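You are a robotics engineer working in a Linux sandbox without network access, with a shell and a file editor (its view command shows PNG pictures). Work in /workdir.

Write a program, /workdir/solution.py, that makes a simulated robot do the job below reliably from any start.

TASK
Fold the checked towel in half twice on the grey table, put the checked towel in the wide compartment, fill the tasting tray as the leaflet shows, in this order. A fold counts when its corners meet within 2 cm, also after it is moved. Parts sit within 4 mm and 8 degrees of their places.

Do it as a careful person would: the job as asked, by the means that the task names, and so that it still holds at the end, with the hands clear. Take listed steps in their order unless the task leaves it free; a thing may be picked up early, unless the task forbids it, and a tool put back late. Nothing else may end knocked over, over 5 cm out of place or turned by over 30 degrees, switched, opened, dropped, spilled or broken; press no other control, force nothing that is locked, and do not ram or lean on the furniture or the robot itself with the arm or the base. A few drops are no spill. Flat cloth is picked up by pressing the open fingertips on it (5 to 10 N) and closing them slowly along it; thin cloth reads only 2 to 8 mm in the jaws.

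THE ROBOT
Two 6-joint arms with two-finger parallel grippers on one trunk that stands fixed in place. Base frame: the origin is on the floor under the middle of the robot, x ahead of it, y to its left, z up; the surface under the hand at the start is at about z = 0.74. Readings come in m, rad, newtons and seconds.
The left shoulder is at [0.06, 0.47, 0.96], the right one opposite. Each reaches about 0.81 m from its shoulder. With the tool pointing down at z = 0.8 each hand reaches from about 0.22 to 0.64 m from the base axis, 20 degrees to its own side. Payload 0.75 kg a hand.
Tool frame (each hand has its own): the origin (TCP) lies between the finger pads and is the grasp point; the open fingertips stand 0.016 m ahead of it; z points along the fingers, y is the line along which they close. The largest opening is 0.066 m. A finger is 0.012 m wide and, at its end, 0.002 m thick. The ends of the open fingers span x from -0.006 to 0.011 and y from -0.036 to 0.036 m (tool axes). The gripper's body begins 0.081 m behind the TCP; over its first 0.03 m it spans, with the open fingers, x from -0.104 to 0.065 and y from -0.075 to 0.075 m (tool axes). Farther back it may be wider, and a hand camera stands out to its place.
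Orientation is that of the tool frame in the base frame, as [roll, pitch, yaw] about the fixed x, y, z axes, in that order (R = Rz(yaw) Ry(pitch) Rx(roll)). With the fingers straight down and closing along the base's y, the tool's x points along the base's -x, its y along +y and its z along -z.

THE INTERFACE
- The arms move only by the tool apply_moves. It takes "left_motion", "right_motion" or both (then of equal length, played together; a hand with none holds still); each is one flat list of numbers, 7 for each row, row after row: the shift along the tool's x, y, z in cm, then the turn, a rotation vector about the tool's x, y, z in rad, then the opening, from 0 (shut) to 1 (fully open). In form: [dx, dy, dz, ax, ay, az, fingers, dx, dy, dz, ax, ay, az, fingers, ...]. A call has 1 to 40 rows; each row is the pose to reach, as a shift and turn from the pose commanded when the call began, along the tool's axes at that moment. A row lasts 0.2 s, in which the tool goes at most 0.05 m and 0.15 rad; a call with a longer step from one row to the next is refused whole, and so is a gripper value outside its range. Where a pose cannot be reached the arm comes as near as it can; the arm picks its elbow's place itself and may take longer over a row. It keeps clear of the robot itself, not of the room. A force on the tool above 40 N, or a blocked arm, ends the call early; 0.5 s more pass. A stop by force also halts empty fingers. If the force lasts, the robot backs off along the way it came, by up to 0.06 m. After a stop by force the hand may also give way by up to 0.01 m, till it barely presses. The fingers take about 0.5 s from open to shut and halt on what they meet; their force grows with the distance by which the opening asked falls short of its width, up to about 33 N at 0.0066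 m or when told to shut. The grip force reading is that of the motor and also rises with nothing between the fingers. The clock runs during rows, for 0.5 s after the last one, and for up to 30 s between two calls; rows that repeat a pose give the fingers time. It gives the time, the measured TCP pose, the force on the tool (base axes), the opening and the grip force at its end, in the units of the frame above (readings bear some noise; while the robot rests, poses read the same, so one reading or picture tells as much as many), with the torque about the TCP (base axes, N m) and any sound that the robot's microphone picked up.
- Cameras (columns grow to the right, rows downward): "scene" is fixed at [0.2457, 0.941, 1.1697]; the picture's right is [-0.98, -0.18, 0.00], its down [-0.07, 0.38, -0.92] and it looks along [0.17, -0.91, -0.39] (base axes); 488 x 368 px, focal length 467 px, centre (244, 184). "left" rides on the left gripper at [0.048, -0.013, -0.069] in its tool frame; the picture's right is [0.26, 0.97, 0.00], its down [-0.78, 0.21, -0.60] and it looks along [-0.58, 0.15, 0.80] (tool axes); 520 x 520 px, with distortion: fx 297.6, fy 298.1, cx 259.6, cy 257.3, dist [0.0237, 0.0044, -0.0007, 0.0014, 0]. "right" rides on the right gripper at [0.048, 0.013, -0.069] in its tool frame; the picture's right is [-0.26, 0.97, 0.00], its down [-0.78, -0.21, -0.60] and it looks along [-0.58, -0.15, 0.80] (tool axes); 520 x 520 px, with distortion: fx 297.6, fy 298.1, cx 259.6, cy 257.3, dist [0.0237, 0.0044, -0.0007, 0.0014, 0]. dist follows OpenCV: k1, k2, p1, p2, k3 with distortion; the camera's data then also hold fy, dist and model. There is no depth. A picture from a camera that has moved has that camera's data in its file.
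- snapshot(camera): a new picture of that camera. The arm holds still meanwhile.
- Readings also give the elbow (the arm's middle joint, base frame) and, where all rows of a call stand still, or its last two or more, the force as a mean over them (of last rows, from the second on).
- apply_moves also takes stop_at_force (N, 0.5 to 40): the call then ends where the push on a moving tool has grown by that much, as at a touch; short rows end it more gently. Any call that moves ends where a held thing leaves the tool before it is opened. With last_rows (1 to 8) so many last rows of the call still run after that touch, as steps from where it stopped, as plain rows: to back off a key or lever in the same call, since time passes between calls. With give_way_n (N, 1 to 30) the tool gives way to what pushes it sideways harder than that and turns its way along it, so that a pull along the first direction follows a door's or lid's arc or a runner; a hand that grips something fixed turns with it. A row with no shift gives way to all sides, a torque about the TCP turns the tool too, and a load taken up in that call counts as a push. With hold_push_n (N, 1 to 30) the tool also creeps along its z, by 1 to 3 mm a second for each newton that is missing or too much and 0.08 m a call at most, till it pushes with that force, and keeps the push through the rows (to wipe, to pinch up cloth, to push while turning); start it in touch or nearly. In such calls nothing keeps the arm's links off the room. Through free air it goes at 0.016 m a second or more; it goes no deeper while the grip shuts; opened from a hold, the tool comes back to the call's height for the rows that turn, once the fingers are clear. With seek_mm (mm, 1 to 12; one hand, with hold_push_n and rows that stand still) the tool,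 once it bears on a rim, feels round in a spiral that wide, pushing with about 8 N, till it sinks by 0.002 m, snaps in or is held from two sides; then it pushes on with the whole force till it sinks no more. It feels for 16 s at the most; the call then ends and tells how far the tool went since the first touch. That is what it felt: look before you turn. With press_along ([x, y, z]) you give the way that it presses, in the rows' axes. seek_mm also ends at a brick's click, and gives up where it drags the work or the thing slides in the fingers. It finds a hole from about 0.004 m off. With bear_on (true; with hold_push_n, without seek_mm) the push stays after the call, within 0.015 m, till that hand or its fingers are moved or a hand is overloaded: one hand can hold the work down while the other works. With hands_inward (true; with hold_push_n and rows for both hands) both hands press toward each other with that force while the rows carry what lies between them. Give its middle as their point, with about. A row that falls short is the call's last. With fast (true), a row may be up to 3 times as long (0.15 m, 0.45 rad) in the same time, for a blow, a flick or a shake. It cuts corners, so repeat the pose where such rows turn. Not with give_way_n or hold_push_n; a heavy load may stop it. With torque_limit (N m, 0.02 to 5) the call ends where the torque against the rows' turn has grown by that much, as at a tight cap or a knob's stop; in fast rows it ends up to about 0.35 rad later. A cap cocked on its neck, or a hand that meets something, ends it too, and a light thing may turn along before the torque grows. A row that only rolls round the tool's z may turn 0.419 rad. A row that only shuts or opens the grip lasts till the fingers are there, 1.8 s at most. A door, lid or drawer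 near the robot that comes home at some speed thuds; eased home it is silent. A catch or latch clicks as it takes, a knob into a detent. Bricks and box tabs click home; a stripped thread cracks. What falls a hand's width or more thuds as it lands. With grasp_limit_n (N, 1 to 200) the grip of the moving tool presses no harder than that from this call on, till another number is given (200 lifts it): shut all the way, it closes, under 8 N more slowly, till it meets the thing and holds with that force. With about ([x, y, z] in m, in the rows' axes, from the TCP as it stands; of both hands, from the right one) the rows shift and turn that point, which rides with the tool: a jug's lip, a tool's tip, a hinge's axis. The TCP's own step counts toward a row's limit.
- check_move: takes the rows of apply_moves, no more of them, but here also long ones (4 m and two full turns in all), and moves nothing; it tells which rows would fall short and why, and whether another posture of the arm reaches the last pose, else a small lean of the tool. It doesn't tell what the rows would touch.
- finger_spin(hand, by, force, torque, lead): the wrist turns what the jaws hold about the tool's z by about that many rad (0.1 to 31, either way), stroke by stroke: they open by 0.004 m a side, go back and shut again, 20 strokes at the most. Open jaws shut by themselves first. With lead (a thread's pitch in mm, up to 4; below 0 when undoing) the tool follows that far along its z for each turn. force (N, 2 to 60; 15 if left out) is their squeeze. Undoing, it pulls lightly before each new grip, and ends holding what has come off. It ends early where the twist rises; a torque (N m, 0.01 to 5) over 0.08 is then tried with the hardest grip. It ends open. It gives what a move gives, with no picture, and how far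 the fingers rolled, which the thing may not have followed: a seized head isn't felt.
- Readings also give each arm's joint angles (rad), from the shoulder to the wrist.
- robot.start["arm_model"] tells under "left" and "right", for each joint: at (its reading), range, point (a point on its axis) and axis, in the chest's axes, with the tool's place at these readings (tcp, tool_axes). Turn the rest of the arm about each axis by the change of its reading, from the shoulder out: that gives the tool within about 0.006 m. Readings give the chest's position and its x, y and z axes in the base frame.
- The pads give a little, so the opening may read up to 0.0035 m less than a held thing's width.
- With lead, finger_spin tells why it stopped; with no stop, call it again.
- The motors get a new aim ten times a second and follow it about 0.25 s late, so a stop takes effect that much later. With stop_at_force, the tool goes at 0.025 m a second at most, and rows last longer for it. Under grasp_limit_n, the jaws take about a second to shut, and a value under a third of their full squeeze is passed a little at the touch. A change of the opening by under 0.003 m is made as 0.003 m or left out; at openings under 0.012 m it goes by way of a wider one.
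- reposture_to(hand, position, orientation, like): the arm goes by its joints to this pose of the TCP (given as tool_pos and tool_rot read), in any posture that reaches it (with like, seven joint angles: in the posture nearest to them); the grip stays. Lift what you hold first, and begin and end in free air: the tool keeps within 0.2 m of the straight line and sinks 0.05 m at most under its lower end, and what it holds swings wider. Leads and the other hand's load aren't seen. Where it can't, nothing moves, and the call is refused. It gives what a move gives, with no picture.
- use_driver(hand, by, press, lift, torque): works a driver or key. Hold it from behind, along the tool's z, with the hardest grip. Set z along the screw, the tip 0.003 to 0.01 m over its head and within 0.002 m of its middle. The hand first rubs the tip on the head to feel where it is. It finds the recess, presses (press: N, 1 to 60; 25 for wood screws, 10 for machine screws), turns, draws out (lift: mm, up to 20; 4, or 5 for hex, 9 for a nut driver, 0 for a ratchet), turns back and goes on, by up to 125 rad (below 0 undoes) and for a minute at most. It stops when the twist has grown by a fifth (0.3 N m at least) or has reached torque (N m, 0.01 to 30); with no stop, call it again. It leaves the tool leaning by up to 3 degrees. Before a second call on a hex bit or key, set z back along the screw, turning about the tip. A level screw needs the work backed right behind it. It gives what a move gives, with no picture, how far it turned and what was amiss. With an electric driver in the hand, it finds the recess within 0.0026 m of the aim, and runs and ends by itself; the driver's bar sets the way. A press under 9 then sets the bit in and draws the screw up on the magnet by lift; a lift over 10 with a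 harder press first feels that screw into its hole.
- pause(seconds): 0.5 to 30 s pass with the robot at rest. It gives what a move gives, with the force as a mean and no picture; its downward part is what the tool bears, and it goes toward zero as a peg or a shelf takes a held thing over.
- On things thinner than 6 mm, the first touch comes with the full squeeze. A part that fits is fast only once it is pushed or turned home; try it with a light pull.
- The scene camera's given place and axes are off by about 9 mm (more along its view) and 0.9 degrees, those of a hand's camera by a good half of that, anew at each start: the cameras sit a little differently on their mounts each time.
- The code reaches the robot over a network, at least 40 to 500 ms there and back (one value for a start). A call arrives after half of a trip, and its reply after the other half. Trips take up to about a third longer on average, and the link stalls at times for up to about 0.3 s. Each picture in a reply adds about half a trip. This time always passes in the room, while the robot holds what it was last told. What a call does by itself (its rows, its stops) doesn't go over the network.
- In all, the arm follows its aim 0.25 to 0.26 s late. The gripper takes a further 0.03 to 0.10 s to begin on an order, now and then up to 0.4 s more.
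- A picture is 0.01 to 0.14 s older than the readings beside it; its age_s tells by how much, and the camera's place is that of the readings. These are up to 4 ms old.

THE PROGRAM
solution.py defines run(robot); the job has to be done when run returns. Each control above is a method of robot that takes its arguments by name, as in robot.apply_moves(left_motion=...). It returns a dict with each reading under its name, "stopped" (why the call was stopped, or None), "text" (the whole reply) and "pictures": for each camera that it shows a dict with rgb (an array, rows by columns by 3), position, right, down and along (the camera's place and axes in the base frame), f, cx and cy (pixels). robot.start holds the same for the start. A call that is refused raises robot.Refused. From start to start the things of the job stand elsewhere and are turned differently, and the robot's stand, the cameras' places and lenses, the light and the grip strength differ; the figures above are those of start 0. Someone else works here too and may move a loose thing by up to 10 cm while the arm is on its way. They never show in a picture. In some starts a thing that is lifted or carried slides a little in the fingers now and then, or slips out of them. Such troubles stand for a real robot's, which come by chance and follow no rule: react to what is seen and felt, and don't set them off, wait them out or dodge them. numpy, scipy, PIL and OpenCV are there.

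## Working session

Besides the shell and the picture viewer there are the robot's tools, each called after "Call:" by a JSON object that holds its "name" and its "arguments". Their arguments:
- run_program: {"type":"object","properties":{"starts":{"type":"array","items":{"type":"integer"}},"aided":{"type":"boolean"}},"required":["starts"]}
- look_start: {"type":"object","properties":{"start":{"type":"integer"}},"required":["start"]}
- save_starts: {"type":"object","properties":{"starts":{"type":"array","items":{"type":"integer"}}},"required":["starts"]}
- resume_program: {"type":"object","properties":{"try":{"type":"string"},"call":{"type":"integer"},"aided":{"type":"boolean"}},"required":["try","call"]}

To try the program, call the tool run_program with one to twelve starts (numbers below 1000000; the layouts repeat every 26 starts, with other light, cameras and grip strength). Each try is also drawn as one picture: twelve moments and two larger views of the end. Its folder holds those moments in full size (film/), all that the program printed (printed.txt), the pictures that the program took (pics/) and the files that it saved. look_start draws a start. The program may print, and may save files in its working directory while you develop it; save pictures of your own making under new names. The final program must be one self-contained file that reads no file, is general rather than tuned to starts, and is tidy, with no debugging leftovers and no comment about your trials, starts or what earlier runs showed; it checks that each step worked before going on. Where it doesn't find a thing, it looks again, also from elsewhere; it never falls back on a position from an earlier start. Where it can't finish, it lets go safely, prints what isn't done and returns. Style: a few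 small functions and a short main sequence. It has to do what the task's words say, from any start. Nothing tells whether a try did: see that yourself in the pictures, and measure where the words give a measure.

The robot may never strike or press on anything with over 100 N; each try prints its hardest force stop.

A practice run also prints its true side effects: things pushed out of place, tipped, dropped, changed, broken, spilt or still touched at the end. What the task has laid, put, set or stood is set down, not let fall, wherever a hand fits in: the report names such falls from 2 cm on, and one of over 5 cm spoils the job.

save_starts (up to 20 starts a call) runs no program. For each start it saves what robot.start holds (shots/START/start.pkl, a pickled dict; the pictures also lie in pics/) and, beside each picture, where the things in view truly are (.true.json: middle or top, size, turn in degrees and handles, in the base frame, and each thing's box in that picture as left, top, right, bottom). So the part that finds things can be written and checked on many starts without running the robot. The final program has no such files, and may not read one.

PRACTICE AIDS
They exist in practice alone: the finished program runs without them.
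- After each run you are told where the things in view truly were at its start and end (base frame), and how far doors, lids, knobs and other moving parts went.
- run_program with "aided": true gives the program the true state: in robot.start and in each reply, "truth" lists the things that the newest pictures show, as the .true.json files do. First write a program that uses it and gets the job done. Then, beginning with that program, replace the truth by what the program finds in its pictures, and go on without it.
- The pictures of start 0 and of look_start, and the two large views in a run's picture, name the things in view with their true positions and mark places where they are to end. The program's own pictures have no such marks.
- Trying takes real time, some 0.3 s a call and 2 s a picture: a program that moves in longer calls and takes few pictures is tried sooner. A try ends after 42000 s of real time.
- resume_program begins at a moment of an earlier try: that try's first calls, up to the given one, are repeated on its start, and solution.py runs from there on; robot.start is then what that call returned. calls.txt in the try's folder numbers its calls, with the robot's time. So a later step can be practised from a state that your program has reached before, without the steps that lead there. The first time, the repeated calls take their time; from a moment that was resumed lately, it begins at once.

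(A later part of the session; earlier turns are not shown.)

```bash
cd /workdir/dev; cat parts/p5_checks.py parts/p5b_cloth.py parts/devcloth.py parts/devlog.py parts/exp27.py build.sh
```

```text
CELL = 0.002


def stripe_plan(views, grid):
    """How much darker and bluer than its surroundings each point of the grid looks, and whether it is seen."""
    total, weight = np.zeros((2, *grid.shape[:2]), np.float32)
    for view in views:
        logs = view.plan(grid, view.logs)
        seen = view.plan(grid, view.clear().astype(np.float32)) > 0.99
        if seen.sum() < 100:
            continue
        black = ndimage.binary_dilation(logs.max(2) < np.percentile(logs.max(2)[seen], 70) - 0.85, iterations=2)
        wooden = logs[..., 0] - logs[..., 2] > np.percentile((logs[..., 0] - logs[..., 2])[seen], 40) + 0.35
        used = (seen & ~black & ~ndimage.binary_dilation(wooden, iterations=2)).astype(np.float32)
        blur = lambda image, by: cv2.GaussianBlur(image * used, (0, 0), by) / (cv2.GaussianBlur(used, (0, 0), by) + 1e-4)
        tone = logs[..., 2] - 1.5 * logs[..., 0]
        total += used * np.clip((blur(tone, 1) - blur(tone, 9)) / 0.15, -1.5, 3)
        weight += seen & ~black
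    return total / np.maximum(weight, 1), np.minimum(weight, 1)


def plain(stripes, seen):
    """Where the plan shows no pattern."""
    return seen * (cv2.blur(abs(stripes), (13, 13)) < 0.4 * cv2.blur(seen, (13, 13)))


def find_checks(views, corner, way, span, margin, z, reach=0.03, turns=8, plane=np.eye(4)):
    """Find a flat piece of the towel's pattern near where its `corner` and its direction `way` are expected.

    The piece covers the places corner + way * (a + 1j * b) between the two complex numbers of `span`; a dark square
    lies at a + 1j * b = `margin`. Gives corner, way, and the share of the piece that is seen and fits.
    """
    middle = (span[0] + span[1]) / 2
    half, more = int(abs(span[1] - middle) / CELL) + 2, int(reach / CELL)
    steps = CELL * np.arange(-half - more, half + more + 1)
    offsets = steps[:, None] + 1j * steps[None]
    places = corner + way * middle + offsets
    stripes, seen = stripe_plan(views, place(plane, at_height(places, z)))
    stripe = lambda t: np.clip((0.007 - abs((t + CHECK / 2) % CHECK - CHECK / 2)) / 0.005 + 0.5, 0, 1)
    best = (-np.inf,)
    for turned in way * np.exp(1j * np.radians(np.arange(-turns, turns + 0.1, 1.0))):
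        own = offsets[more:-more, more:-more] / turned
        within = (abs(own.real) < abs((span[1] - middle).real)) & (abs(own.imag) < abs((span[1] - middle).imag))
        one, other = stripe((own + middle - margin).real), stripe((own + middle - margin).imag)
        model = (within * (one + other + one * other - 0.64)).astype(np.float32)
        score = (cv2.matchTemplate(stripes, model, cv2.TM_CCORR)
                 - cv2.matchTemplate(0.3 * seen + plain(stripes, seen), model ** 2, cv2.TM_CCORR))
        i, j = np.unravel_index(score.argmax(), score.shape)
        found = places[i + half, j + half] - turned * middle, turned, score[i, j] / (0.7 * (model ** 2).sum())
        best = max(best, (score[i, j], found), key=lambda pair: pair[0])
    return best[1]


# ---------------------------------------------------------------- handling cloth

# Places on the table are complex numbers x + iy here, and so are directions.
CLOSING = np.linspace(1, 0, 15)           # a pinch shuts in these steps


def over(spot, height):
    return at_height(spot, TABLE + height)


def degrees(way):
    return float(np.angle(way, deg=True))


def leaned(lean):
    """The turn that leans an upright hand by abs(lean) degrees in the direction of `lean`."""
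    return turn(np.radians(np.cross(UP, at_height(complex(lean), 0))))


def top_pinch(spot, heading, opening):
    """Poses and openings that pinch up the top layer at a spot."""
    return [pose(aim(0, heading), over(spot, 0.001), TIP)] * len(CLOSING), opening * CLOSING


def edge_pinch(edge, out, overlap, high, opening, lean, ahead=0.0):
    """Poses and openings that take all layers at an edge which faces `out`.

    The outer finger slides along the table; the inner one stays `overlap` inside the edge and `high` above the table.
    """
    path = []
    for k, width in enumerate(opening * CLOSING * JAWS):
        roll = np.arcsin(min(high / max(width, 1e-6), np.sin(np.radians(lean))))
        outer = edge + out * (width * np.cos(roll) - overlap - ahead * min(k / 3, 1))
        rot = leaned(out * np.degrees(roll)) @ aim(0, degrees(out * 1j))
        path.append(pose(rot, over(outer, 0.0005), TIP + [0, np.sign(rot[:, 1] @ at_height(out, 0)) * width / 2, 0]))
    return path, opening * CLOSING


def braced(arm, goal):
    """The pose leaned outwards by as much as the wrist gives when the fingers press on the table."""
    tips = place(goal, TIP)
    return pose(leaned(0.92 * np.exp(1j * np.angle(flat(tips - arm.points[1])))) @ goal[:3, :3], tips, TIP)


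def press(arms, rows, force, paths=None, **options):
    down = [round(float(v), 3) for v in -arms[0].goal[2, :3]]
    rub({arm: [arm.opening] * rows for arm in arms}, paths, hold_push_n=force, press_along=down, **options)


def pinch(plans, force):
    """Press the open fingertips on the cloth and shut them along it. Gives the poses in which the hands hold it."""
    paths = {arm: [braced(arm, goal) for goal in path] for arm, (path, _) in plans.items()}
    move({arm: shifted(path[0], 0.022 * UP) for arm, path in paths.items()},
         {arm: openings[0] for arm, (_, openings) in plans.items()}, within=0.002)
    move({arm: path[0] for arm, path in paths.items()}, step=0.005, free=False)
    press(list(plans), 6, force)
    trace("pressed", *[arm.tip - place(path[0], TIP) for arm, path in paths.items()])
    if rub({arm: np.r_[openings[1:], 0, 0] for arm, (_, openings) in plans.items()},
           {arm: path[1:] for arm, path in paths.items()})["stopped"]:
        rub({arm: np.r_[np.linspace(arm.width / JAWS, 0, 4)[1:], 0, 0, 0] for arm in plans})
    trace("pinch", *[arm.tip - place(path[-1], TIP) for arm, path in paths.items()], [arm.width for arm in plans])
    return {arm: path[-1] for arm, (path, _) in plans.items()}


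def as_held(grips):
    """The grips, moved along the table to where the fingertips have got to."""
    return {arm: shifted(grip, at(arm.tip - place(grip, TIP), 0)) for arm, grip in grips.items()}


def holds_cloth(arms):
    return all(arm.width > 0.001 for arm in arms)


def middle_of(grips):
    return np.mean([flat(place(grip, TIP)) for grip in grips.values()])


def carry(grips, stations, step=0.012, give=-1):
    """Take the hands' middle through stations of place, height, turn and lean; they lean towards `give` to reach them."""
    paths = {arm: [arm.goal] for arm in grips}
    for spot, height, yaw, lean in stations:
        for more in range(0, 45, 2):
            frame = pose(leaned(lean + more * give) @ turn(np.radians(yaw) * UP), over(spot, height), over(middle_of(grips), 0))
            if all(arm.reaches(frame @ grip) for arm, grip in grips.items()):
                break
        count = max(rows_needed(paths[arm][-1], frame @ grip, step) for arm, grip in grips.items())
        for arm, grip in grips.items():
            paths[arm] += between(paths[arm][-1], frame @ grip, count)
    if play({arm: path[1:] + path[-1:] for arm, path in paths.items()})["stopped"] or not holds_cloth(grips):
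        raise Failed("the towel is not in the fingers")


def release(arms, opening):
    rub({arm: np.linspace(0, opening, 4)[1:] for arm in arms})
    move({arm: shifted(arm.goal, 0.05 * UP) for arm in arms}, step=0.015)


def hands_off(arms):
    """Open the hands that are down at the table, and draw them up."""
    low = [arm for arm in arms if arm.tip[2] < TABLE + 0.07]
    if low:
        move({arm: shifted(arm.tool, (TABLE + 0.011 - arm.tip[2]) * UP) for arm in low}, step=0.008)
        release(low, 0.45)


def shed(arm, way):
    """Let go while moving on, so that the rear finger strokes the held hem flat."""
    start, lean = flat(place(arm.goal, TIP)), np.degrees(np.arcsin(-arm.goal[:3, 2] @ at_height(way, 0)))
    path, shares = [], np.linspace(0, 1, 11)[1:]
    openings = 0.45 * np.minimum(1, 2 * shares)
    for t, opening in zip(shares, openings):
        for more in range(0, 40, 2):
            goal = pose(leaned(way * ((lean + 5) * (1 - t) ** 2 - 5 - more)) @ aim(0, degrees(way) - 90),
                        over(start + 0.05 * t * way, max(0.014 - 0.012 * t, 0.010)), TIP - [0, opening * JAWS / 2, 0])
            if arm.reaches(shifted(goal, at_height(0.005 * way, 0.01))):
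                break
        path.append(goal)
    play({arm: path}, {arm: openings})
    move({arm: shifted(arm.goal, at_height(-0.004 * way, 0.035))}, step=0.02)


def gaze(arm, target, far, tilt, heading):
    """A pose from which the hand's camera looks at the target."""
    rot = aim(tilt, heading)
    return arm.nearest(pose(rot, target - far * rot @ [-np.sin(0.3), 0, np.cos(0.3)], arm.mount[:3, 3]))
parts_trace = trace
def trace(tag, *a):
    r = ROBOT[0]; corners = lambda: np.array(r.thing('checked towel')['own_corners'])
    if not r.truth and tag in ('calib', 'see'): return note('  ', tag, *([] if tag == 'calib' else np.round(a, 3)))
    if tag == 'calib':
        keep('calib', {x.name: (x.offsets, x.remount) for x in a[0]})
        r.gauge = np.mean(a[1](np.array([0,.3,.3+.4j,.4j])) - flat(corners())); keep('gauge', r.gauge); note('gauge', np.round(r.gauge, 4))
    elif tag == 'see':
        k, c, way, q = a; keep('see', a); note('  see', k, np.round(1000*(c - r.gauge - flat(corners())[k])), round(degrees(way)), round(float(q), 2))
    elif tag in ('fold1', 'top', 'down', 'fold2', 'twisted', 'probe', 'laid', 'lift', 'over', 'in', 'end', 'shed'):
        r.snapshot(camera='scene')
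        if not r.truth: return keep(tag, 0), note(tag, r.n)
        c = corners(); keep(tag, c); t = r.thing('checked towel')
        note(tag, r.last['time'], 'n', r.n, *map(mm, a), 'top', t['top_z'], 'open', t['lies_open'], 'gaps |', (c*1000).astype(int).tolist())
    else: parts_trace(tag, *a)


# ---- DEV ONLY
import pickle, time
LOG = []
class Logged:
    def __init__(s, robot):
        s.r = robot; s.start = robot.start; s.Refused = robot.Refused; s.last = robot.start; s.truth = robot.start.get('truth'); s.n = 0; s.part = POT
        LOG.append(('start', robot.start))
    def __getattr__(s, name):
        def call(**kw):
            s.n += 1
            r = getattr(s.r, name)(**kw)
            if r.get('truth'): s.truth = r['truth'] + [t for t in s.truth or [] if t['name'] not in [u['name'] for u in r['truth']]]
            if 'time' in r: s.last = r
            LOG.append((name, kw, r, s.n))
            return r
        return call
    def thing(s, name):
        for t in s.truth or []:
            if t['name'] == name: return t
OUT = open('out.txt', 'w')
def note(*a):
    with np.printoptions(precision=4, suppress=True, linewidth=200): print(*a, file=OUT, flush=True)
def keep(tag, obj): LOG.append(('keep', tag, obj))
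def dump(): pickle.dump(LOG, open('log.pkl', 'wb'))
ROBOT = []
NAMES = {'pot':'honey pot','lid':'pot lid','dipper':'honey dipper',"dipper's stand":'honey dipper','empty stand':'dipper stand','pale jar':'pale honey jar','amber jar':'amber honey jar','dark jar':'dark honey jar'}
def mm(v): return np.round(1000*np.asarray(v), 1).tolist()
def trace(tag, *a):
    r = ROBOT[0]
    if tag in ('done', 'FAIL'):
        if tag == 'done': r.part = LEAFLET[min(LEAFLET.index(a[0])+1, 5)]
        r.snapshot(camera='scene'); keep(tag, 0); part = a[0] if tag == 'done' else getattr(r, 'part', POT); t = r.thing(NAMES[part.name])
        note(tag, part.name if tag == 'done' else a[0], r.n, r.last['time'], t and (mm(t['centre']), t.get('tilt')))
    elif a and isinstance(a[0], View):
        v, part, before, after, share = a[:5]
        LOG.append(('keep', 'fit', dict(tag=tag, n=r.n, part=part and part.name, before=before, after=after, share=share, camera=v.camera, tool=v.tool, arm=v.arm.name)))
        pt = [0, 0, .115] if part is DIPPER and tag == 'sight' else [0, 0, 0] if part else [0, ROW, BLOCK]
        note('  ', tag, v.arm.name[0], r.n, 'd', mm(place(after, pt)-place(before, pt)), 'lean', np.round(np.degrees(after[:2, 2]), 1).tolist(), '%.2f' % share)
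    else: note('  ', tag, r.n, *[mm(x) if isinstance(x, np.ndarray) and abs(x).max() < .2 else np.round(x, 1).tolist() if isinstance(x, np.ndarray) else x for x in a])
A, B, C = (.045, .003, .95, 15, .003), (.036, .003, .85, 15, 0), (.052, .0035, 1, 15, .003)
VARS = {7: dict(spine=A), 12: dict(spine=B), 21: dict(spine=C), 0: dict(spine=A, push=1.5), 22: dict(spine=B, push=1.5), 14: dict(spine=C, push=1.5),
        25: dict(spine=A, overlap=.044), 6: dict(spine=B, overlap=.044, push=1.5), 5: dict(spine=C, overlap=.044), 2: dict(spine=A, high=.0045, push=1.5), 23: dict(spine=B, high=.0045), 24: dict(spine=C, high=.0045, push=1.5)}
def run(robot):
    sid = start_id(robot); robot = Logged(robot); ROBOT[:] = [robot]
    P.update(VARS.get(sid, {})); note(sid, VARS.get(sid))
    try:
        put_away_towel(both_arms(robot))
    except Exception as e:
        import traceback; note(traceback.format_exc()[-500:])
    finally:
        dump()
#!/bin/bash
# usage: build.sh exp.py  -> dev build ; parts p*.py in order
cd /workdir/dev/parts; cat $(ls p[0-9]*.py | LC_ALL=C sort) devlog.py ids.py "$@" > /workdir/solution.py; python3 -m py_compile /workdir/solution.py
cat $(ls p[0-9]*.py | LC_ALL=C sort) > /workdir/dev/lib.py
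```

```bash
cd /workdir/dev; cat parts/p2_view.py parts/p3_towel.py parts/p4_survey.py
```

```text
# ---------------------------------------------------------------- pictures

def camera_pose(picture):
    axes = np.array([picture["right"], picture["down"], picture["along"]], float).T
    return pose(turn(angle_of(axes)), np.array(picture["position"], float))


class View:
    """A picture of a hand's camera, with the true pose of the camera and the tool."""

    def __init__(self, picture, arm):
        self.rgb, self.arm = picture["rgb"], arm
        self.lens = np.array([[picture["f"], 0, picture["cx"]], [0, picture["fy"], picture["cy"]], [0, 0, 1.0]])
        self.distortion = np.array(picture["dist"], float)
        self.joints, self.reading, self.width = arm.joints, arm.reading, arm.width
        self.logs = cv2.GaussianBlur(np.log(self.rgb.astype(np.float32) + 25), (0, 0), 0.8)
        self.update()

    def update(self, offsets=None):
        """Work out the true poses from the arm's calibration."""
        arm = self.arm
        self.tool = arm.correction(self.joints, arm.offsets if offsets is None else offsets) @ self.reading
        self.camera = self.tool @ arm.mount @ arm.remount

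    def project(self, points, camera=None):
        camera = self.camera if camera is None else camera
        local = (np.asarray(points, float) - camera[:3, 3]) @ camera[:3, :3]
        x, y = (np.clip(local[..., k] / np.maximum(local[..., 2], 1e-3), -3, 3) for k in (0, 1))
        k1, k2, p1, p2, _ = self.distortion
        r2 = x * x + y * y
        radial = 1 + k1 * r2 + k2 * r2 * r2
        bent = np.stack([x * radial + 2 * p1 * x * y + p2 * (r2 + 2 * x * x),
                         y * radial + p1 * (r2 + 2 * y * y) + 2 * p2 * x * y], -1)
        return bent * np.diag(self.lens)[:2] + self.lens[:2, 2]

    def rays(self, pixels):
        flat = cv2.undistortPoints(np.asarray(pixels, float).reshape(-1, 1, 2), self.lens, self.distortion)
        return np.c_[flat[:, 0], np.ones(len(flat))] @ self.camera[:3, :3].T

    def ground(self, pixels, z):
        """Where these pixels lie if they are at height z."""
        rays, eye = self.rays(pixels), self.camera[:3, 3]
        return eye + rays * ((z - eye[2]) / np.minimum(rays[:, 2], -1e-3))[:, None]

    def clear(self, margin=8):
        """Mask of the pixels that the hand's own fingers leave free."""
        mask = np.zeros(self.rgb.shape[:2], np.uint8)
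        for side in (-1, 1):
            shape = FINGER_HULL * [1, side, 1] + [0, side * self.width / 2, 0]
            shape = (shape[:, None] + (shape[None] - shape[:, None]) * np.linspace(0, 1, 5)[:, None, None, None])
            outline = self.project(place(self.tool, shape.reshape(-1, 3)))
            cv2.fillConvexPoly(mask, cv2.convexHull(outline.astype(np.int32)), 1)
        mask[[0, -1]] = mask[:, [0, -1]] = 1
        return cv2.dilate(mask, cv2.getStructuringElement(cv2.MORPH_ELLIPSE, (2 * margin + 1,) * 2)) == 0

    def plan(self, grid, image):
        """`image` as it appears at the 3-D points of `grid`."""
        pixels = self.project(grid).astype(np.float32)
        pixels[(grid - self.camera[:3, 3]) @ self.camera[:3, 2] < 0.02] = -9
        return cv2.remap(image, pixels[..., 0], pixels[..., 1], cv2.INTER_LINEAR)

    def edges(self, pixels, normals, span):
        """For each pixel, how far along its normal the strongest edge nearby lies, and its strength."""
        along = np.arange(-span - 1, span + 1.01, 0.5)
        across = normals[:, ::-1] * [-1, 1]
        profile = 0
        for aside in (-1.5, 0, 1.5):
            spots = (pixels[:, None] + across[:, None] * aside + normals[:, None] * along[:, None]).astype(np.float32)
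            profile += cv2.remap(self.logs, spots[..., 0], spots[..., 1], cv2.INTER_LINEAR,
                                 borderMode=cv2.BORDER_REPLICATE) / 3
        slope = norm(profile[:, 2:] - profile[:, :-2])
        before, here, after, along = slope[:, :-2], slope[:, 1:-1], slope[:, 2:], along[2:-2]
        score = np.where((here >= before) & (here >= after), here, 0) * np.exp(-0.8 * (along / span) ** 2)
        best = np.arange(len(pixels)), score.argmax(1)
        a, b, c = before[best], here[best], after[best]
        return along[best[1]] + np.clip(0.25 * (a - c) / np.minimum(a - 2 * b + c, -1e-6), -0.25, 0.25), score[best]

    def outline(self, points, tangents):
        """Pixels and picture normals of points on 3-D edges."""
        pixels = self.project(points)
        return pixels, unit(self.project(points + 1e-4 * tangents) - pixels)[:, ::-1] * [1, -1]

    def sweep(self, edges, shifts, mask, blur):
        """How well 3-D edges lie on the picture's edges when they are moved by each of these shifts."""
        tones = cv2.GaussianBlur(self.logs - 0.6 * self.logs.mean(2, keepdims=True), (0, 0), blur)
        grid, normals = edges[0] + shifts[:, None], self.outline(*edges)[1]
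        slopes = sum(self.plan(grid, mask[..., None] * cv2.Sobel(tones, -1, 1 - k, k)) * normals[:, k, None] for k in (0, 1))
        return np.sqrt(np.minimum(norm(slopes) * blur / 0.6, 1)).mean(1)

    def fit(self, shape, start, spread, spans, mask=None):
        """Move the numbers of `shape` (giving edge points and tangents) until it lies on the picture's edges.

        `spread` tells how far each number may be off. Gives the numbers and the share of points that fit.
        """
        start, spread = np.array(start, float), np.array(spread, float)
        numbers, share = start.copy(), 0.0
        for span in spans:
            pixels, normals = self.outline(*shape(numbers))
            seen = inside(np.ones(self.rgb.shape[:2], bool) if mask is None else mask, pixels)
            if seen.sum() < 12:
                return numbers, 0.0
            pixels, normals = pixels[seen], normals[seen]
            gaps, strength = self.edges(pixels, normals, span)
            slopes = np.stack([((self.project(shape(numbers + 1e-3 * step)[0][seen]) - pixels) * normals).sum(1)
                               for step in np.diag(spread)], 1) * 1e3
            change, noise = np.zeros(len(start)), 0.25 * span
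            for _ in range(5):
                weights = (strength > 0.02) / (noise ** 2 + (gaps - slopes @ change) ** 2) / 4
                change = np.linalg.solve(slopes.T @ (slopes * weights[:, None]) + np.eye(len(start)),
                                         slopes.T @ (gaps * weights) - (numbers - start) / spread)
            numbers = numbers + change * spread
            share = np.mean((abs(gaps - slopes @ change) < 0.9) & (strength > 0.02))
        return numbers, share


def inside(mask, pixels):
    """Which pixels lie on the mask."""
    cols, rows = np.moveaxis(np.round(pixels).astype(int), -1, 0)
    within = (cols >= 0) & (rows >= 0) & (cols < mask.shape[1]) & (rows < mask.shape[0])
    return within & mask[rows * within, cols * within]


def segment(start, end, count):
    start, end = np.array(start, float), np.array(end, float)
    return start + (end - start) * ((np.arange(count) + 0.5) / count)[:, None], np.tile(unit(end - start), (count, 1))


def joined(edges):
    return tuple(np.vstack(part) for part in zip(*edges))


def moved(frame, edges):
    return place(frame, edges[0]), edges[1] @ frame[:3, :3].T


def table_grid(low, high, z, cell):
    x, y = np.meshgrid(np.arange(low[0], high[0], cell), np.arange(low[1], high[1], cell), indexing="ij")
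    return np.stack([x, y, np.full_like(x, z)], -1)


# ---------------------------------------------------------------- calibration

FINGER_HULL = np.array([[0.0084, 0, 0.016], [-0.0013, 0, 0.016], [0.0084, 0.0025, 0.016], [-0.0213, 0.0052, -0.04],
                        [0.0156, 0.0176, -0.02], [0.021, 0.031, -0.04], [0.021, 0.0052, -0.04],
                        [-0.026, 0.006, -0.06], [0.021, 0.031, -0.06]])
CLOTH = TABLE + 0.002     # height of the flat towel's face
CHECK = 0.05              # spacing of its dark squares


def finger_edges(width):
    """The outline of both fingertips in the tool frame."""
    edges = []
    for side in (-1, 1):
        corner = lambda x, y, z: (x, side * (width / 2 - 0.0002 + y), z)
        edges += [segment(corner(0.0074, 0, 0.0159), corner(-0.0003, 0, 0.0159), 10),
                  segment(corner(-0.00125, 0, 0.0159), corner(-0.0213, 0.0054, -0.04), 20),
                  segment(corner(0.0084, 0.0023, 0.0159), corner(0.0156, 0.0176, -0.02), 20)]
    return joined(edges)


def calibrate_mount(views):
    """Find how the camera sits on its hand from where the open fingers appear in its pictures."""
    view, arm = views[0], views[0].arm
    own = view.logs
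    view.logs = np.mean([v.logs for v in views], 0)
    edges = moved(np.linalg.inv(arm.mount), finger_edges(view.width))
    shape = lambda six: moved(view.camera @ np.linalg.inv(nudge(six)), edges)
    steps = np.arange(-0.016, 0.0161, 0.001)
    shifts = np.stack(np.meshgrid(steps[6:-6], steps[6:-6], steps), -1).reshape(-1, 3)
    pixels, normals = view.project(edges[0] - shifts[:, None], np.eye(4)), view.outline(*shape(np.zeros(6)))[1]
    grey = cv2.GaussianBlur(view.logs.max(2), (0, 0), 1.5)
    sides = [cv2.remap(grey, *np.moveaxis(pixels + way * normals, -1, 0).astype(np.float32), cv2.INTER_LINEAR,
                       borderMode=cv2.BORDER_REPLICATE) for way in (-4, 4)]
    start = np.r_[0, 0, 0, shifts[np.minimum(abs(sides[0] - sides[1]), 0.6).mean(1).argmax()]]
    six, share = view.fit(shape, start, [0.006] * 3 + [0.005] * 3, (8, 6, 4, 3, 3))
    view.logs = own
    if share < 0.6:
        raise Failed(f"the {arm.name} camera does not show its fingers")
    arm.remount = nudge(six)
    for v in views:
        v.update()


def dark_squares(view, z=CLOTH):
    """Pixels of the towel's dark blue squares, taken to lie at height z."""
    foot, cell = view.camera[:2, 3], 0.001
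    reach = min(0.42, 1.7 * (view.camera[2, 3] - z))
    grid = table_grid(foot - reach, foot + reach, z, cell)
    logs, seen = view.plan(grid, view.logs), view.plan(grid, view.clear().astype(np.float32)) > 0.99
    blob = lambda image: cv2.GaussianBlur(image, (0, 0), 3.0)
    ring = lambda image: cv2.GaussianBlur(image, (0, 0), 9.0)
    red, blue = logs[..., 0].copy(), logs[..., 2] - logs[..., 0]
    score, tint = ring(red) - blob(red), blob(blue) - ring(blue)
    peaks = (score == ndimage.maximum_filter(score, 21)) & (score > 0.12) & (tint > 0.05)
    peaks &= ndimage.minimum_filter(seen, 27, mode="constant")
    if peaks.any():
        reddest = ndimage.maximum_filter(cv2.GaussianBlur(-blue, (0, 0), 2.0), 31)
        peaks &= reddest < np.percentile(reddest[peaks], 30) + 0.2
    sharp, spots = cv2.GaussianBlur(blue - red, (0, 0), 1.0), []
    for i, j in np.argwhere(peaks):
        patch = sharp[i - 11:i + 12, j - 11:j + 12]
        top, rim = np.median(patch[8:15, 8:15]), np.percentile(np.r_[patch[[0, -1]].ravel(), patch[:, [0, -1]].ravel()], 85)
        weight = np.clip((patch - rim) / max(top - rim, 1e-3) * 4 - 1.5, 0, 1)
        if 110 < weight.sum() < 290:
            spots.append(grid[i, j] + np.r_[(np.array(ndimage.center_of_mass(weight)) - 11) * cell, 0])
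    return view.project(np.reshape(spots, (-1, 3)))


def number_squares(spots):
    """Row and column of each of these squares in their largest patch (nan for strays); all as complex numbers."""
    gaps = spots[None] - spots[:, None]
    near = abs(abs(gaps) - CHECK) < 0.013
    gaps = gaps * np.exp(-1j * np.angle(np.sum(gaps[near] ** 4)) / 4) / CHECK
    steps = np.round(gaps)
    linked = near & (abs(gaps - steps) < 0.25)
    numbers = np.full(len(spots), np.nan, complex)
    if linked.any():
        queue = [linked.sum(1).argmax()]
        numbers[queue[0]] = 0
        for known in queue:
            for other in np.flatnonzero(linked[known] & np.isnan(numbers)):
                numbers[other] = numbers[known] + steps[known, other]
                queue.append(other)
    return numbers


def means(values, groups):
    return (np.bincount(groups, values.real) + 1j * np.bincount(groups, values.imag)) / np.bincount(groups)


def sight_squares(views):
    """The views that show a patch of the towel, each with its squares' pixels and numbers."""
    sightings = []
    for view in views:
        pixels = dark_squares(view)
        numbers = number_squares(flat(view.ground(pixels, CLOTH))) if len(pixels) > 5 else np.array([np.nan])
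        if np.isfinite(numbers).sum() > 5:
            sightings.append((view, pixels[np.isfinite(numbers)], numbers[np.isfinite(numbers)]))
    return sightings


def calibrate_joints(arms, sightings):
    """Find the joints' offsets that make all pictures agree on the flat towel's squares.

    Gives the squares' rows and columns, their places, and how often each was seen.
    """
    if any(sum(view.arm is arm for view, _, _ in sightings) < 4 for arm in arms):
        raise Failed("too few pictures agree on the towel")
    mounts = [arm.remount for arm in arms]
    which = np.concatenate([np.full(len(pixels), k) for k, (_, pixels, _) in enumerate(sightings)])
    numbers = np.concatenate([numbers for _, _, numbers in sightings])

    def spots(guess):
        for arm, mount, nine in zip(arms, mounts, guess.reshape(-1, 9)):
            tips = place(np.linalg.inv(arm.mount @ mount), TIP)
            arm.offsets = nine[:6] * np.radians([1, 1, 1, 2, 2, 2])
            arm.remount = mount @ pose(turn(0.005 * nine[6:]), tips, tips)
        for view, _, _ in sightings:
            view.update()
        return np.concatenate([flat(view.ground(pixels, CLOTH)) for view, pixels, _ in sightings])

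    def off_grid(places, numbers, groups):
        """How far squares lie off a regular grid that each group may shift; and that grid's step."""
        places, numbers = places - means(places, groups)[groups], numbers - means(numbers, groups)[groups]
        step = CHECK * np.exp(1j * np.angle(np.vdot(numbers, places)))
        return places - step * numbers, step

    def residuals(guess):
        places = spots(guess)
        middles = means(places, square)
        return np.r_[(places - middles[square]) / noise,
                     off_grid(middles, keys, np.zeros(len(keys), int))[0] / 0.005].view(float)

    guess, _ = best_fit(lambda guess: off_grid(spots(guess), numbers, which)[0].view(float) / 0.005, 9 * len(arms), 3)
    noise = np.concatenate([0.0002 + 0.001 * norm(view.ground(pixels, CLOTH) - view.camera[:3, 3])
                            for view, pixels, _ in sightings])
    places = spots(guess)
    shifts = places / off_grid(places, numbers, which)[1] - numbers
    shifts = means(shifts / noise ** 4, which) / means(1 / noise ** 4, which)
    origin = np.angle(np.exp(2j * np.pi * shifts.view(float).reshape(-1, 2)).sum(0)).view(complex) / (2 * np.pi)
    keys, square = np.unique(numbers + np.round(shifts - origin)[which], return_inverse=True)
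    guess, left = best_fit(residuals, 9 * len(arms), 7)
    misfits = [np.median(abs(left.view(complex)[:len(which)][which == k])) for k in range(len(sightings))]
    if max(misfits) < 2.5:
        return keys, means(spots(guess), square), np.bincount(square)
    for arm, mount in zip(arms, mounts):
        arm.remount = mount
    return calibrate_joints(arms, [s for s, misfit in zip(sightings, misfits) if misfit < max(misfits)])


# ---------------------------------------------------------------- the towel

TOWEL = 0.30 + 0.40j      # its length away from the robot and across; places on it are complex numbers as well


def stripes_at(views, sheet, spots, across):
    """How much darker the towel is on these spots of its stripes than `across` from them."""
    contrasts = []
    for view in views:
        clear = view.clear()
        trios = [view.project(np.c_[p.real, p.imag, np.full(len(p), CLOTH)])
                 for p in (sheet(spots + way * across) for way in (0, -1, 1))]
        seen = np.all([inside(clear, pixels) for pixels in trios], 0)
        on, one, other = (view.logs[tuple(np.round(pixels[seen]).astype(int).T[::-1])][:, 0] for pixels in trios)
        contrasts += list(np.minimum(one, other) - on)
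    return np.median(contrasts) if contrasts else 0.0


def smooth_map(sources, targets, reach=0.07):
    """A smooth function through the plane that takes the sources to the targets."""
    def mapping(spots):
        out = []
        for spot in np.ravel(spots):
            gaps = sources - spot
            weights = 1 / (1 + (abs(gaps) / reach) ** 3)
            basis = np.c_[np.ones(len(gaps)), gaps.real, gaps.imag] * weights[:, None]
            out.append(np.linalg.lstsq(basis, targets * weights, rcond=None)[0][0])
        return np.reshape(out, np.shape(spots))
    return mapping


def map_towel(views, keys, places, counts):
    """A function from places on the flat towel (0 is its near right corner) to places on the table."""
    size = np.round(TOWEL / CHECK)
    within = lambda first: ((keys - first).real >= 0) & ((keys - first).real < size.real) & \
                           ((keys - first).imag >= 0) & ((keys - first).imag < size.imag)
    first = max((a + 1j * b for a in set(keys.real) for b in set(keys.imag)), key=lambda f: counts[within(f)].sum())
    good = within(first)
    if len(set(keys[good].real)) < size.real or len(set(keys[good].imag)) < size.imag:
        raise Failed("only a part of the towel is to be seen")
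    spots = (keys[good] - first) * CHECK
    sheet, margin = smooth_map(spots, places[good]), 0
    for along, across, length, count in ((1, 1j, TOWEL.real, size.imag), (1j, 1, TOWEL.imag, size.real)):
        row = across * CHECK * np.arange(1, count - 1)
        before, after = (stripes_at(views, sheet, row + along * beyond, across * CHECK / 2)
                         for beyond in (-CHECK / 2, length - CHECK / 2))
        margin += along * (0.007 if after > before else CHECK - 0.007)
    return smooth_map(spots + margin, places[good])


def survey_towel(arms):
    """Look at the towel from several sides with both hands, calibrate the arms on it, and map it."""
    def look_from(tilt, heading, ahead, aside, z):
        spot = lambda arm: at([centre.real + ahead, centre.imag + arm.side * aside], z)
        move({arm: arm.nearest(pose(aim(tilt, -arm.side * heading), spot(arm))) for arm in arms})
        return [arm.look() for arm in arms]

    centre = 0.45 + 0j
    views = look_from(-15, 0, -0.12, 0.14, 1.0)
    spots = np.concatenate([flat(view.ground(dark_squares(view), CLOTH)) for view in views])
    if len(spots) > 10:
        centre = np.clip(np.median(spots.real), 0.36, 0.54) + 1j * np.clip(np.median(spots.imag), -0.05, 0.05)
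    for station in ((-10, -25, -0.10, 0.12, 0.91), (25, 30, -0.08, 0.13, 0.90), (-10, 95, 0.03, 0.22, 0.94),
                    (20, 75, -0.04, 0.36, 0.95), (-20, 30, -0.06, 0.15, 0.93)):
        views += look_from(*station)
    for arm in arms:
        calibrate_mount([view for view in views if view.arm is arm])
    squares = calibrate_joints(arms, sight_squares(views))
    for arm in arms:
        arm.goal = arm.tool
    for view in views:
        view.update()
    for arm in arms:
        balance_white(arm, views)
    return map_towel(views, *squares), views
```

```bash
cd /workdir/dev; cat parts/p8_hands.py parts/p9_fill.py
```

```text
# ---------------------------------------------------------------- handling the parts

HAND = [((-0.025, -0.075, -0.111), (0.025, 0.075, -0.081)), ((-0.104, -0.025, -0.14), (-0.025, 0.025, -0.085)),
        ((0.025, -0.03, -0.1), (0.065, 0.03, -0.063)), ((-0.035, -0.035, -0.25), (0.035, 0.035, -0.111))]
TOES = np.array([[0.0084, 0, 0.0159], [-0.0013, 0, 0.0159]])
BEND = 13                 # degrees by which the wrist stays bent for fine work; a straight one turns wildly
FITS = 0.35               # least share of a part's edges that have to fit


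def hand_points(width):
    """Points that fill the hand, in the tool frame: those of its body and those of its fingers."""
    boxes = [np.stack(np.meshgrid(*(np.linspace(a, b, int((b - a) / 0.02) + 2) for a, b in zip(low, high))), -1)
             for low, high in HAND]
    finger = (FINGER_HULL[:, None] + (FINGER_HULL - FINGER_HULL[:, None]) / 2).reshape(-1, 3) + [0, width / 2, 0]
    return np.vstack([box.reshape(-1, 3) for box in boxes]), np.vstack([finger, finger * [1, -1, 1]])


def room(points, things):
    """How near these points come to any of the standing things."""
    least = 1.0
    for part, frame in things.items():
        own = points.reshape(-1, 3) - frame[:3, 3]
        for radius, _, top in part.cylinders:
            least = min(least, np.maximum(norm(own[:, :2]) - radius, own[:, 2] - top).min())
    return least


def bearing(arm, point):
    """The direction in degrees from the arm's shoulder to a point."""
    return np.angle(flat(point - arm.points[1]), deg=True)


def hold(part, tilt):
    """The part's pose in the frame of a tool that holds it and leans so much."""
    stretched = 0.005 * (tilt > 50 and part in (POT, *JARS))
    tool = pose(aim(tilt), np.zeros(3), TIP - (0.005 if part is LID else 0.011 - stretched) * UP)
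    return np.linalg.inv(shifted(tool, (part.grip[0] + stretched - place(tool, TOES)[:, 2].min()) * UP))


def opening_for(part):
    return min(1.0, (part.grip[1] + 0.022) / JAWS)


def backed(tool, by):
    """The pose from which the fingers come in."""
    return shifted(tool, by * unit(UP - 2 * tool[:3, 2]))


def plan_grasp(arm, part, frame, things, tilts):
    """The part's pose, turned to face the hand, and a grip that touches nothing else; the first tilt is best."""
    body, fingers = hand_points(opening_for(part) * JAWS)
    options = []
    for tilt in tilts:
        for swing in range(-75, 76, 15):
            facing = frame @ upright(np.zeros(3), bearing(arm, frame[:3, 3]) + swing)
            tool = facing @ np.linalg.inv(hold(part, tilt))
            gap = min(room(place(backed(tool, by), np.vstack([body, fingers])), things) for by in (0, 0.025, 0.05))
            gap = min(gap, place(tool, body)[:, 2].min() - TABLE)
            options.append((abs(tilt - tilts[0]) + abs(swing) / 4 + 6000 * max(0.018 - gap, 0), facing, tilt, tool))
    for bend in (BEND, 0):
        for _, facing, tilt, tool in sorted(options, key=lambda option: option[0]):
            if all(arm.reaches(goal, bend) for goal in (tool, backed(tool, 0.06), shifted(tool, 0.045 * UP))):
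                return facing, hold(part, tilt)
    raise Failed(f"the {part.name} is out of the {arm.name} hand's reach")


def checked(reply):
    if reply["stopped"]:
        raise Failed(reply["stopped"])


def travel(arm, goal, things, opening=None, within=None):
    """Take the hand and what it holds over the things to a pose."""
    points = np.vstack(hand_points(JAWS))
    if arm.load:
        rings = [circle([0, 0, z], radius * size)[0] for radius, z, _ in arm.load.cylinders for size in (0.3, 1)]
        points = np.vstack([points, place(arm.grip, np.vstack(rings))])
    best, floor = (-np.inf,), min(max(place(end, points)[:, 2].min() for end in (arm.goal, goal)) - 0.004, TABLE + 0.035)
    for level in max(arm.goal[2, 3], goal[2, 3]) + np.arange(0, 0.17, 0.02):
        raised = [arm.nearest(shifted(end, (level - end[2, 3]) * UP)) for end in (arm.goal, goal)]
        across = arm.swing(*raised, step=0.018)[len(arm.swing(raised[0], step=0.018)) - 1:]
        swept = np.array([place(arm.forward(joints)[0], points) for joints in across])
        gap = min(room(swept, things), swept[..., 2].min() - floor + 0.015)
        best = max(best, (gap, raised), key=lambda pair: pair[0])
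        if gap > 0.015:
            break
    path = arm.swing(*best[1], goal) + [goal]
    checked(play({arm: path}, {arm: [arm.opening if opening is None else opening] * len(path)}))
    if within and distance(arm.tool, goal) > within:
        checked(move({arm: goal}, within=within))


def free_pixels(view, things):
    """Mask of the pixels that neither the fingers nor these things hide."""
    mask = view.clear(3)
    for part, frame in things.items():
        mask &= ~part.cover(view, frame)
    return mask


def close_on(arm, part, frame, grip, lean=0.0):
    """From where the part is in view, go in on it and shut the fingers; `grip` is its pose in the hand to be."""
    for by, reach, within in ((0.02, 0.012, None), (0, 0.003, 0.002)):
        view = arm.look()
        seen, share = fit_part(view, part, frame, reach, lean, 0.004 if lean else 0.0015)
        trace("close", view, part, frame, seen, share)
        if share < FITS:
            raise Failed(f"the {part.name} is not where it was seen")
        frame = seen
        checked(move({arm: backed(frame @ np.linalg.inv(grip), by)}, step=0.014, within=within))
    rub({arm: [*np.linspace(arm.opening, part.grip[1] / JAWS - 0.06, 4)[1:], 0, 0]})
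    trace("shut", arm.width, arm.squeeze, arm.force)
    if abs(arm.width - part.grip[1] + 0.001) > 0.006:
        raise Failed(f"the fingers missed the {part.name}")
    arm.load, arm.grip = part, np.linalg.inv(arm.tool) @ frame


def check_grip(arm):
    """Find how the part sits in the hand. Gives the picture."""
    view = arm.look()
    for reach, lean, rise in ((0.003, 0.03, 0.003), (0.006, 0.1, 0.007)):
        frame, share = fit_part(view, arm.load, view.tool @ arm.grip, reach, lean, rise)
        trace("held", view, arm.load, view.tool @ arm.grip, frame, share)
        if share > 0.5:
            arm.grip = np.linalg.inv(view.tool) @ frame
            break
    return view


def holding(arm, frame):
    """The pose of the hand that brings the part in it to this one."""
    return frame @ np.linalg.inv(arm.grip)


def load_offset(arm, frame):
    """How far the part in the hand is from this pose."""
    return (arm.tool @ arm.grip - frame)[:3, 3]


def take(arm, part, things, tilts):
    """Take a part and lift it a little. Where that fails, its place is no longer known."""
    was = things.pop(part)
    frame, grip = plan_grasp(arm, part, was, things, tilts)
    travel(arm, backed(frame @ np.linalg.inv(grip), 0.06), {**things, part: was}, opening_for(part))
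    close_on(arm, part, frame, grip, 0.05 * (was[2, 2] < 1))
    if part is STAND:
        things[BARE_STAND] = was
        arm.load, arm.grip = DIPPER, arm.grip @ upright(0.006 * UP)
    checked(move({arm: shifted(arm.goal, (0.036 if part is STAND else 0.015) * UP)}, step=0.012))


def let_go(arm, away):
    """Open the fingers and take the hand off the part to a pose."""
    rub({arm: np.linspace(arm.width / JAWS, opening_for(arm.load), 4)[1:]})
    arm.load = None
    checked(move({arm: arm.nearest(away)}, step=0.025))


def set_down(arm, foot, things):
    """Stand the part in the hand on the table."""
    frames = [upright(foot, bearing(arm, foot) + swing) for swing in (0, -15, -30, -45)]
    frame = next((f for f in frames if all(arm.reaches(backed(holding(arm, f), by), BEND) for by in (0, 0.06))), frames[0])
    travel(arm, holding(arm, shifted(frame, 0.012 * UP)), things)
    checked(move({arm: holding(arm, shifted(frame, -0.002 * UP))}, step=0.007, free=False))
    things[arm.load] = upright(at(foot + load_offset(arm, frame), foot[2]))
    trace("set", load_offset(arm, frame), arm.force)
    let_go(arm, backed(arm.goal, 0.06))


def aimed(arm, frame, height):
    """The hand's pose for the part at this height over a pose; a little short, as a sinking hand tips forward."""
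    return holding(arm, shifted(frame, height * UP + 0.001 * unit(at(arm.points[1] - frame[:3, 3], 0))))


def hover(arm, frame):
    """Bring the part in the hand to just over a pose; coming down in steps keeps the joints from turning back."""
    for height in (0.016, 0.010, 0.006, 0.0045, 0.003):
        checked(move({arm: aimed(arm, frame, height)}, step=0.012))
        trace("over", load_offset(arm, frame), arm.force)
        if height < 0.01 and abs(flat((arm.tool - arm.goal)[:3, 3])) < 0.0008:
            break


def enter(arm, mouth, depth):
    """Lower the part in the hand some way into an opening, or over a peg; it feels its way if it meets the rim."""
    hover(arm, mouth)
    checked(move({arm: aimed(arm, mouth, -depth)}, step=0.005, free=False))
    trace("in", load_offset(arm, mouth), arm.force)
    if load_offset(arm, mouth)[2] > -0.004 and arm.load is not LID:
        rub({arm: [0] * 3}, hold_push_n=5, press_along=list(-arm.tool[2, :3]), seek_mm=4)
        arm.sync()
        trace("seek", load_offset(arm, mouth), arm.force)
    if load_offset(arm, mouth)[2] > -0.004:
        raise Failed(f"the {arm.load.name} has met a rim")


def settle(arm, seat, within):
    """Lower the part in the hand on its seat, easing it back if it wedges."""
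    target = seat
    for _ in range(3):
        if load_offset(arm, seat)[2] < 0.003:
            break
        checked(move({arm: aimed(arm, target, -0.002)}, step=0.006, free=False))
        trace("down", load_offset(arm, seat), arm.force)
        target = shifted(target, -at(0.7 * load_offset(arm, seat), 0.001))
    if load_offset(arm, seat)[2] > within:
        raise Failed(f"the {arm.load.name} does not go home")


# ---------------------------------------------------------------- filling the tray

LEAFLET = [POT, DIPPER, LID, *JARS]       # the order of the leaflet's steps
SEATS = {POT: (0, 0), DIPPER: (0, 0.005), LID: (0, 0.053), JARS[0]: (1, 0), JARS[1]: (2, 0), JARS[2]: (3, 0)}
TILTS = [15, 20, 10, 5, 0, 25, 30, 35, 40, 45, 50, 55, 60, 65]


class Scene:
    """Where the tray and the things are, as far as that is known."""

    def __init__(self, tray):
        self.tray, self.things, self.seated = tray, {}, []
        self.last_seen = np.array([0.35, 0.5, TABLE])       # where the part that is being worked on last was

    def seat(self, part):
        """The part's pose when it is in its place: its hole, and its height above that hole's floor."""
        hole, height = SEATS[part]
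        return upright(place(self.tray, [HOLES[hole][0], ROW, FLOOR + height]))

    def shows(self, part):
        """The thing by which the part can be taken, if its place is known: itself, or the dipper's stand."""
        return next((thing for thing in ([DIPPER, STAND] if part is DIPPER else [part]) if thing in self.things), None)

    def shift_tray(self, tray):
        for part in self.seated:
            self.things[part] = upright(place(tray @ np.linalg.inv(self.tray), self.things[part][:3, 3]))
        self.tray = tray

    def places(self, low, high):
        """The places on this stretch of the table, or on the tray, where something may stand."""
        feet = table_grid(low, high, TABLE, 0.005).reshape(-1, 3)
        own = place(np.linalg.inv(self.tray), feet)
        in_hole = np.min([abs(flat(own) - x - 1j * ROW) for x, _ in HOLES], 0) < 0.005
        feet[:, 2] += np.where((own[:, 1] > 0.058) & ~in_hole, BLOCK, FLOOR) * (abs(own[:, :2]).max(1) < 0.146)
        return feet

    def middle(self, part):
        """A free place that both hands reach."""
        others = {other: frame for other, frame in self.things.items() if other is not part}
        spots = [np.array([min(self.tray[0, 3] - 0.05, 0.40) + ahead, -0.01, TABLE]) for ahead in (0, 0.05, -0.05)]
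        return max(spots, key=lambda spot: min(room(spot, others), 0.1))


def park(arm, things):
    travel(arm, pose(aim(10, -30 * arm.side), np.array([0.38, 0.27 * arm.side, 0.93])), things, 1.0)


def look_over(arm, scene):
    """Look over the arm's side of the table from several places, and note the things that stand there."""
    stations = (((-15, 0, 0.31, 0.33), (0, -30, 0.42, 0.42), (-5, -10, 0.52, 0.3)) if arm.side > 0 else
                ((-5, 30, 0.33, -0.08), (-10, 60, 0.42, -0.36), (-15, 0, 0.33, -0.26)))
    x, y, _ = scene.last_seen
    views = []
    for tilt, heading, x, y in [(-20, 0, np.clip(x - 0.06, 0.28, 0.5), y)] * int(y * arm.side > 0) + list(stations):
        travel(arm, arm.nearest(pose(aim(tilt, heading), np.array([x, y, 0.98]))), scene.things, 1.0)
        views.append(arm.look())
    feet = scene.places(*(((0.18, 0.06), (0.88, 0.62)) if arm.side > 0 else ((0.2, -0.56), (0.7, 0.12))))
    for part in scene.seated:
        feet = feet[norm(feet - scene.things[part][:3, 3]) > 0.03]
    wanted = [part for part in (POT, LID, *JARS, STAND) if part not in scene.seated]
    scene.things.update(locate(views, wanted if arm.side > 0 else [p for p in wanted if p not in scene.things], feet))
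    trace("looked", arm.name, [(p.name[:5], np.round(1000 * f[:2, 3]).astype(int).tolist()) for p, f in scene.things.items()])


def look_for_tray(arm, scene):
    """Find the tray anew, with the hand turned as it is."""
    views = []
    for aside in (0.1, 0, -0.1):
        travel(arm, arm.nearest(pose(arm.goal[:3, :3], place(scene.tray, [-0.13, ROW + aside, 0.2]))), scene.things)
        views.append(arm.look())
    scene.shift_tray(find_tray(views, 0.4))


def hand_over(left, right, scene):
    """Pass the dipper from the left hand to the right."""
    travel(left, holding(left, upright(scene.middle(DIPPER) + 0.025 * UP, -90)), scene.things)
    check_grip(left)
    frame, grip = left.tool @ left.grip @ upright(np.zeros(3), 180), hold(DIPPER, 25)
    travel(right, backed(frame @ np.linalg.inv(grip), 0.05), scene.things, opening_for(DIPPER))
    close_on(right, DIPPER, frame, grip, 0.03)
    let_go(left, shifted(left.goal, np.array([0, 0.07, 0.01])))


def sight(arm, scene, base, offset, hidden):
    """Hold the load at this offset from `base`. Gives a picture, and what the load and `hidden` leave free of it."""
    travel(arm, arm.nearest(holding(arm, shifted(base, np.array(offset)))), scene.things)
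    view = check_grip(arm)
    return view, free_pixels(view, {**hidden, arm.load: view.tool @ arm.grip})


def into_hole(arm, scene):
    """Stand the pot or a jar in its hole."""
    for offset, reach in (((0, 0.05, 0.035), 0.01), ((0, 0, 0.04), 0.002)):
        view, mask = sight(arm, scene, scene.seat(arm.load), offset, scene.things)
        tray, share = fit_tray(view, scene.tray, reach, mask)
        trace("sight", view, None, scene.tray, tray, share)
        if share < 0.45:
            look_for_tray(arm, scene)
            raise Failed("the tray is not where it was seen")
        scene.shift_tray(tray)
    enter(arm, shifted(scene.seat(arm.load), (BLOCK - FLOOR) * UP), 0.009)
    settle(arm, scene.seat(arm.load), 0.006)


def into_pot(arm, scene):
    """Stand the dipper in the pot's socket."""
    shares = []
    for offset in ((0, 0.05, 0.085), (0, 0, 0.08)):
        view, mask = sight(arm, scene, scene.things[POT], offset, {})
        pot, share = fit_part(view, POT, scene.things[POT], 0.006, mask=mask)
        trace("sight", view, POT, scene.things[POT], pot, share)
        shares.append(share)
        if share > 0.45:
            scene.things[POT] = upright(pot[:3, 3])
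    if max(shares) <= 0.45:
        look_for_tray(arm, scene)
        raise Failed("the pot is not where it was put")
    seat = shifted(scene.things[POT], SEATS[DIPPER][1] * UP)
    hover(arm, shifted(seat, 0.012 * UP))
    settle(arm, seat, 0.009)


def onto_pot(arm, scene):
    """Thread the lid over the dipper and set it on the pot."""
    view, mask = sight(arm, scene, scene.things[DIPPER], (0, 0.05, 0.135), {})
    dipper, share = fit_part(view, DIPPER, scene.things[DIPPER], 0.003, 0.03, mask=mask)
    trace("sight", view, DIPPER, scene.things[DIPPER], dipper, share)
    if share < 0.45:
        scene.seated.remove(DIPPER)
        scene.last_seen = scene.things.pop(DIPPER)[:3, 3]
        raise Failed("the dipper does not stand upright")
    pot, share = fit_part(view, POT, scene.things[POT], 0.003, mask=mask & ~DIPPER.cover(view, dipper))
    seat = upright((pot if share > 0.45 else scene.things[POT])[:3, 3] + SEATS[LID][1] * UP)
    enter(arm, upright(place(dipper, [0, 0, 0.115])), 0.012)
    hover(arm, shifted(seat, 0.005 * UP))
    settle(arm, seat, 0.0045)


def inspect(arm, part, scene):
    """Look whether the part sits in its place; if it leans there instead, note how."""
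    seat = scene.seat(part)
    station = shifted(seat @ np.linalg.inv(hold(part, 20)), 0.07 * UP)
    if distance(arm.goal, station) > 0.04:
        travel(arm, arm.nearest(station), {**scene.things, part: seat}, 1.0)
    view = arm.look()
    frame, share = fit_part(view, part, seat, 0.004, 0.03, 0.004)
    trace("seated", view, part, seat, frame, share)
    if share > 0.5 and np.all(abs(frame - seat)[:3, 3] < ([0.007] * 3 if part is DIPPER else [0.0045, 0.0045, 0.006])):
        scene.things[part] = seat
        scene.seated.append(part)
        trace("done", part)
        return
    leans = [pose(turn(at_height(0.3 * 1j ** (k / 2), 0)), seat[:3, 3] + 0.004 * UP) for k in range(8)]
    frame, share = max((fit_part(view, part, lean, 0.008, 0.08, 0.004) for lean in [seat, *leans]), key=lambda pair: pair[1])
    trace("leaning", view, part, seat, frame, share)
    if share > 0.5:
        scene.things[part] = frame


def search(arms, part, scene):
    """Look for a part: in its place if it last was near there, then on both sides of the table."""
    if abs(flat(scene.last_seen - scene.seat(part)[:3, 3])) < 0.06:
        inspect(arms[1], part, scene)
    for arm in sorted(arms, key=lambda arm: -arm.side * scene.last_seen[1]):
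        if not scene.shows(part):
            look_over(arm, scene)
            park(arm, scene.things)
    if not scene.shows(part):
        raise Failed(f"the {part.name} is not to be found")


def advance(arms, part, scene):
    """Do the next thing that brings the part nearer to its place."""
    (left, right), thing = arms, scene.shows(part)
    if left.load:
        hand_over(left, right, scene) if left.load is DIPPER else set_down(left, scene.middle(left.load), scene.things)
        park(left, scene.things)
    elif right.load is part:
        {DIPPER: into_pot, LID: onto_pot}.get(part, into_hole)(right, scene)
        let_go(right, shifted(right.tool, 0.07 * UP))
        scene.last_seen = scene.seat(part)[:3, 3]
        inspect(right, part, scene)
        if part not in scene.seated:
            raise Failed(f"the {part.name} does not sit in its place")
    elif right.load:
        set_down(right, scene.middle(right.load), scene.things)
    elif not thing:
        search(arms, part, scene)
    else:
        scene.last_seen = scene.things[thing][:3, 3]
        if scene.last_seen[1] < 0.04 and thing is not STAND:
            take(right, thing, scene.things, [10, 15, 20, 25, 30, 40] if part in JARS else [20, 15, 25, 30, 40])
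        else:
            if right.goal[1, 3] > -0.2:
                park(right, scene.things)
            take(left, thing, scene.things, [65, 70, 60] if part is DIPPER else TILTS)


def recover(arms, scene):
    """After a mishap: note a part that was lost, and draw the hands up."""
    for arm in arms:
        if arm.load and arm.width < 0.5 * arm.load.grip[1] - 0.002:
            scene.last_seen, arm.load = arm.tip, None
    for arm in sorted(arms, key=lambda arm: arm.load is not None):
        if arm.tip[2] < TABLE + 0.17:
            if not arm.load:
                rub({arm: np.linspace(arm.width / JAWS, max(arm.opening, 0.5), 4)[1:]})
            move({arm: arm.nearest(shifted(arm.goal, 0.08 * UP) if arm.load else backed(arm.goal, 0.07))}, step=0.02)


def fill_tray(arms, scene):
    mishaps = 0
    while len(scene.seated) < len(LEAFLET):
        try:
            advance(arms, next(part for part in LEAFLET if part not in scene.seated), scene)
        except Failed as trouble:
            trace("FAIL", str(trouble))
            mishaps += 1
            if mishaps > 8:
                raise
            recover(arms, scene)
```

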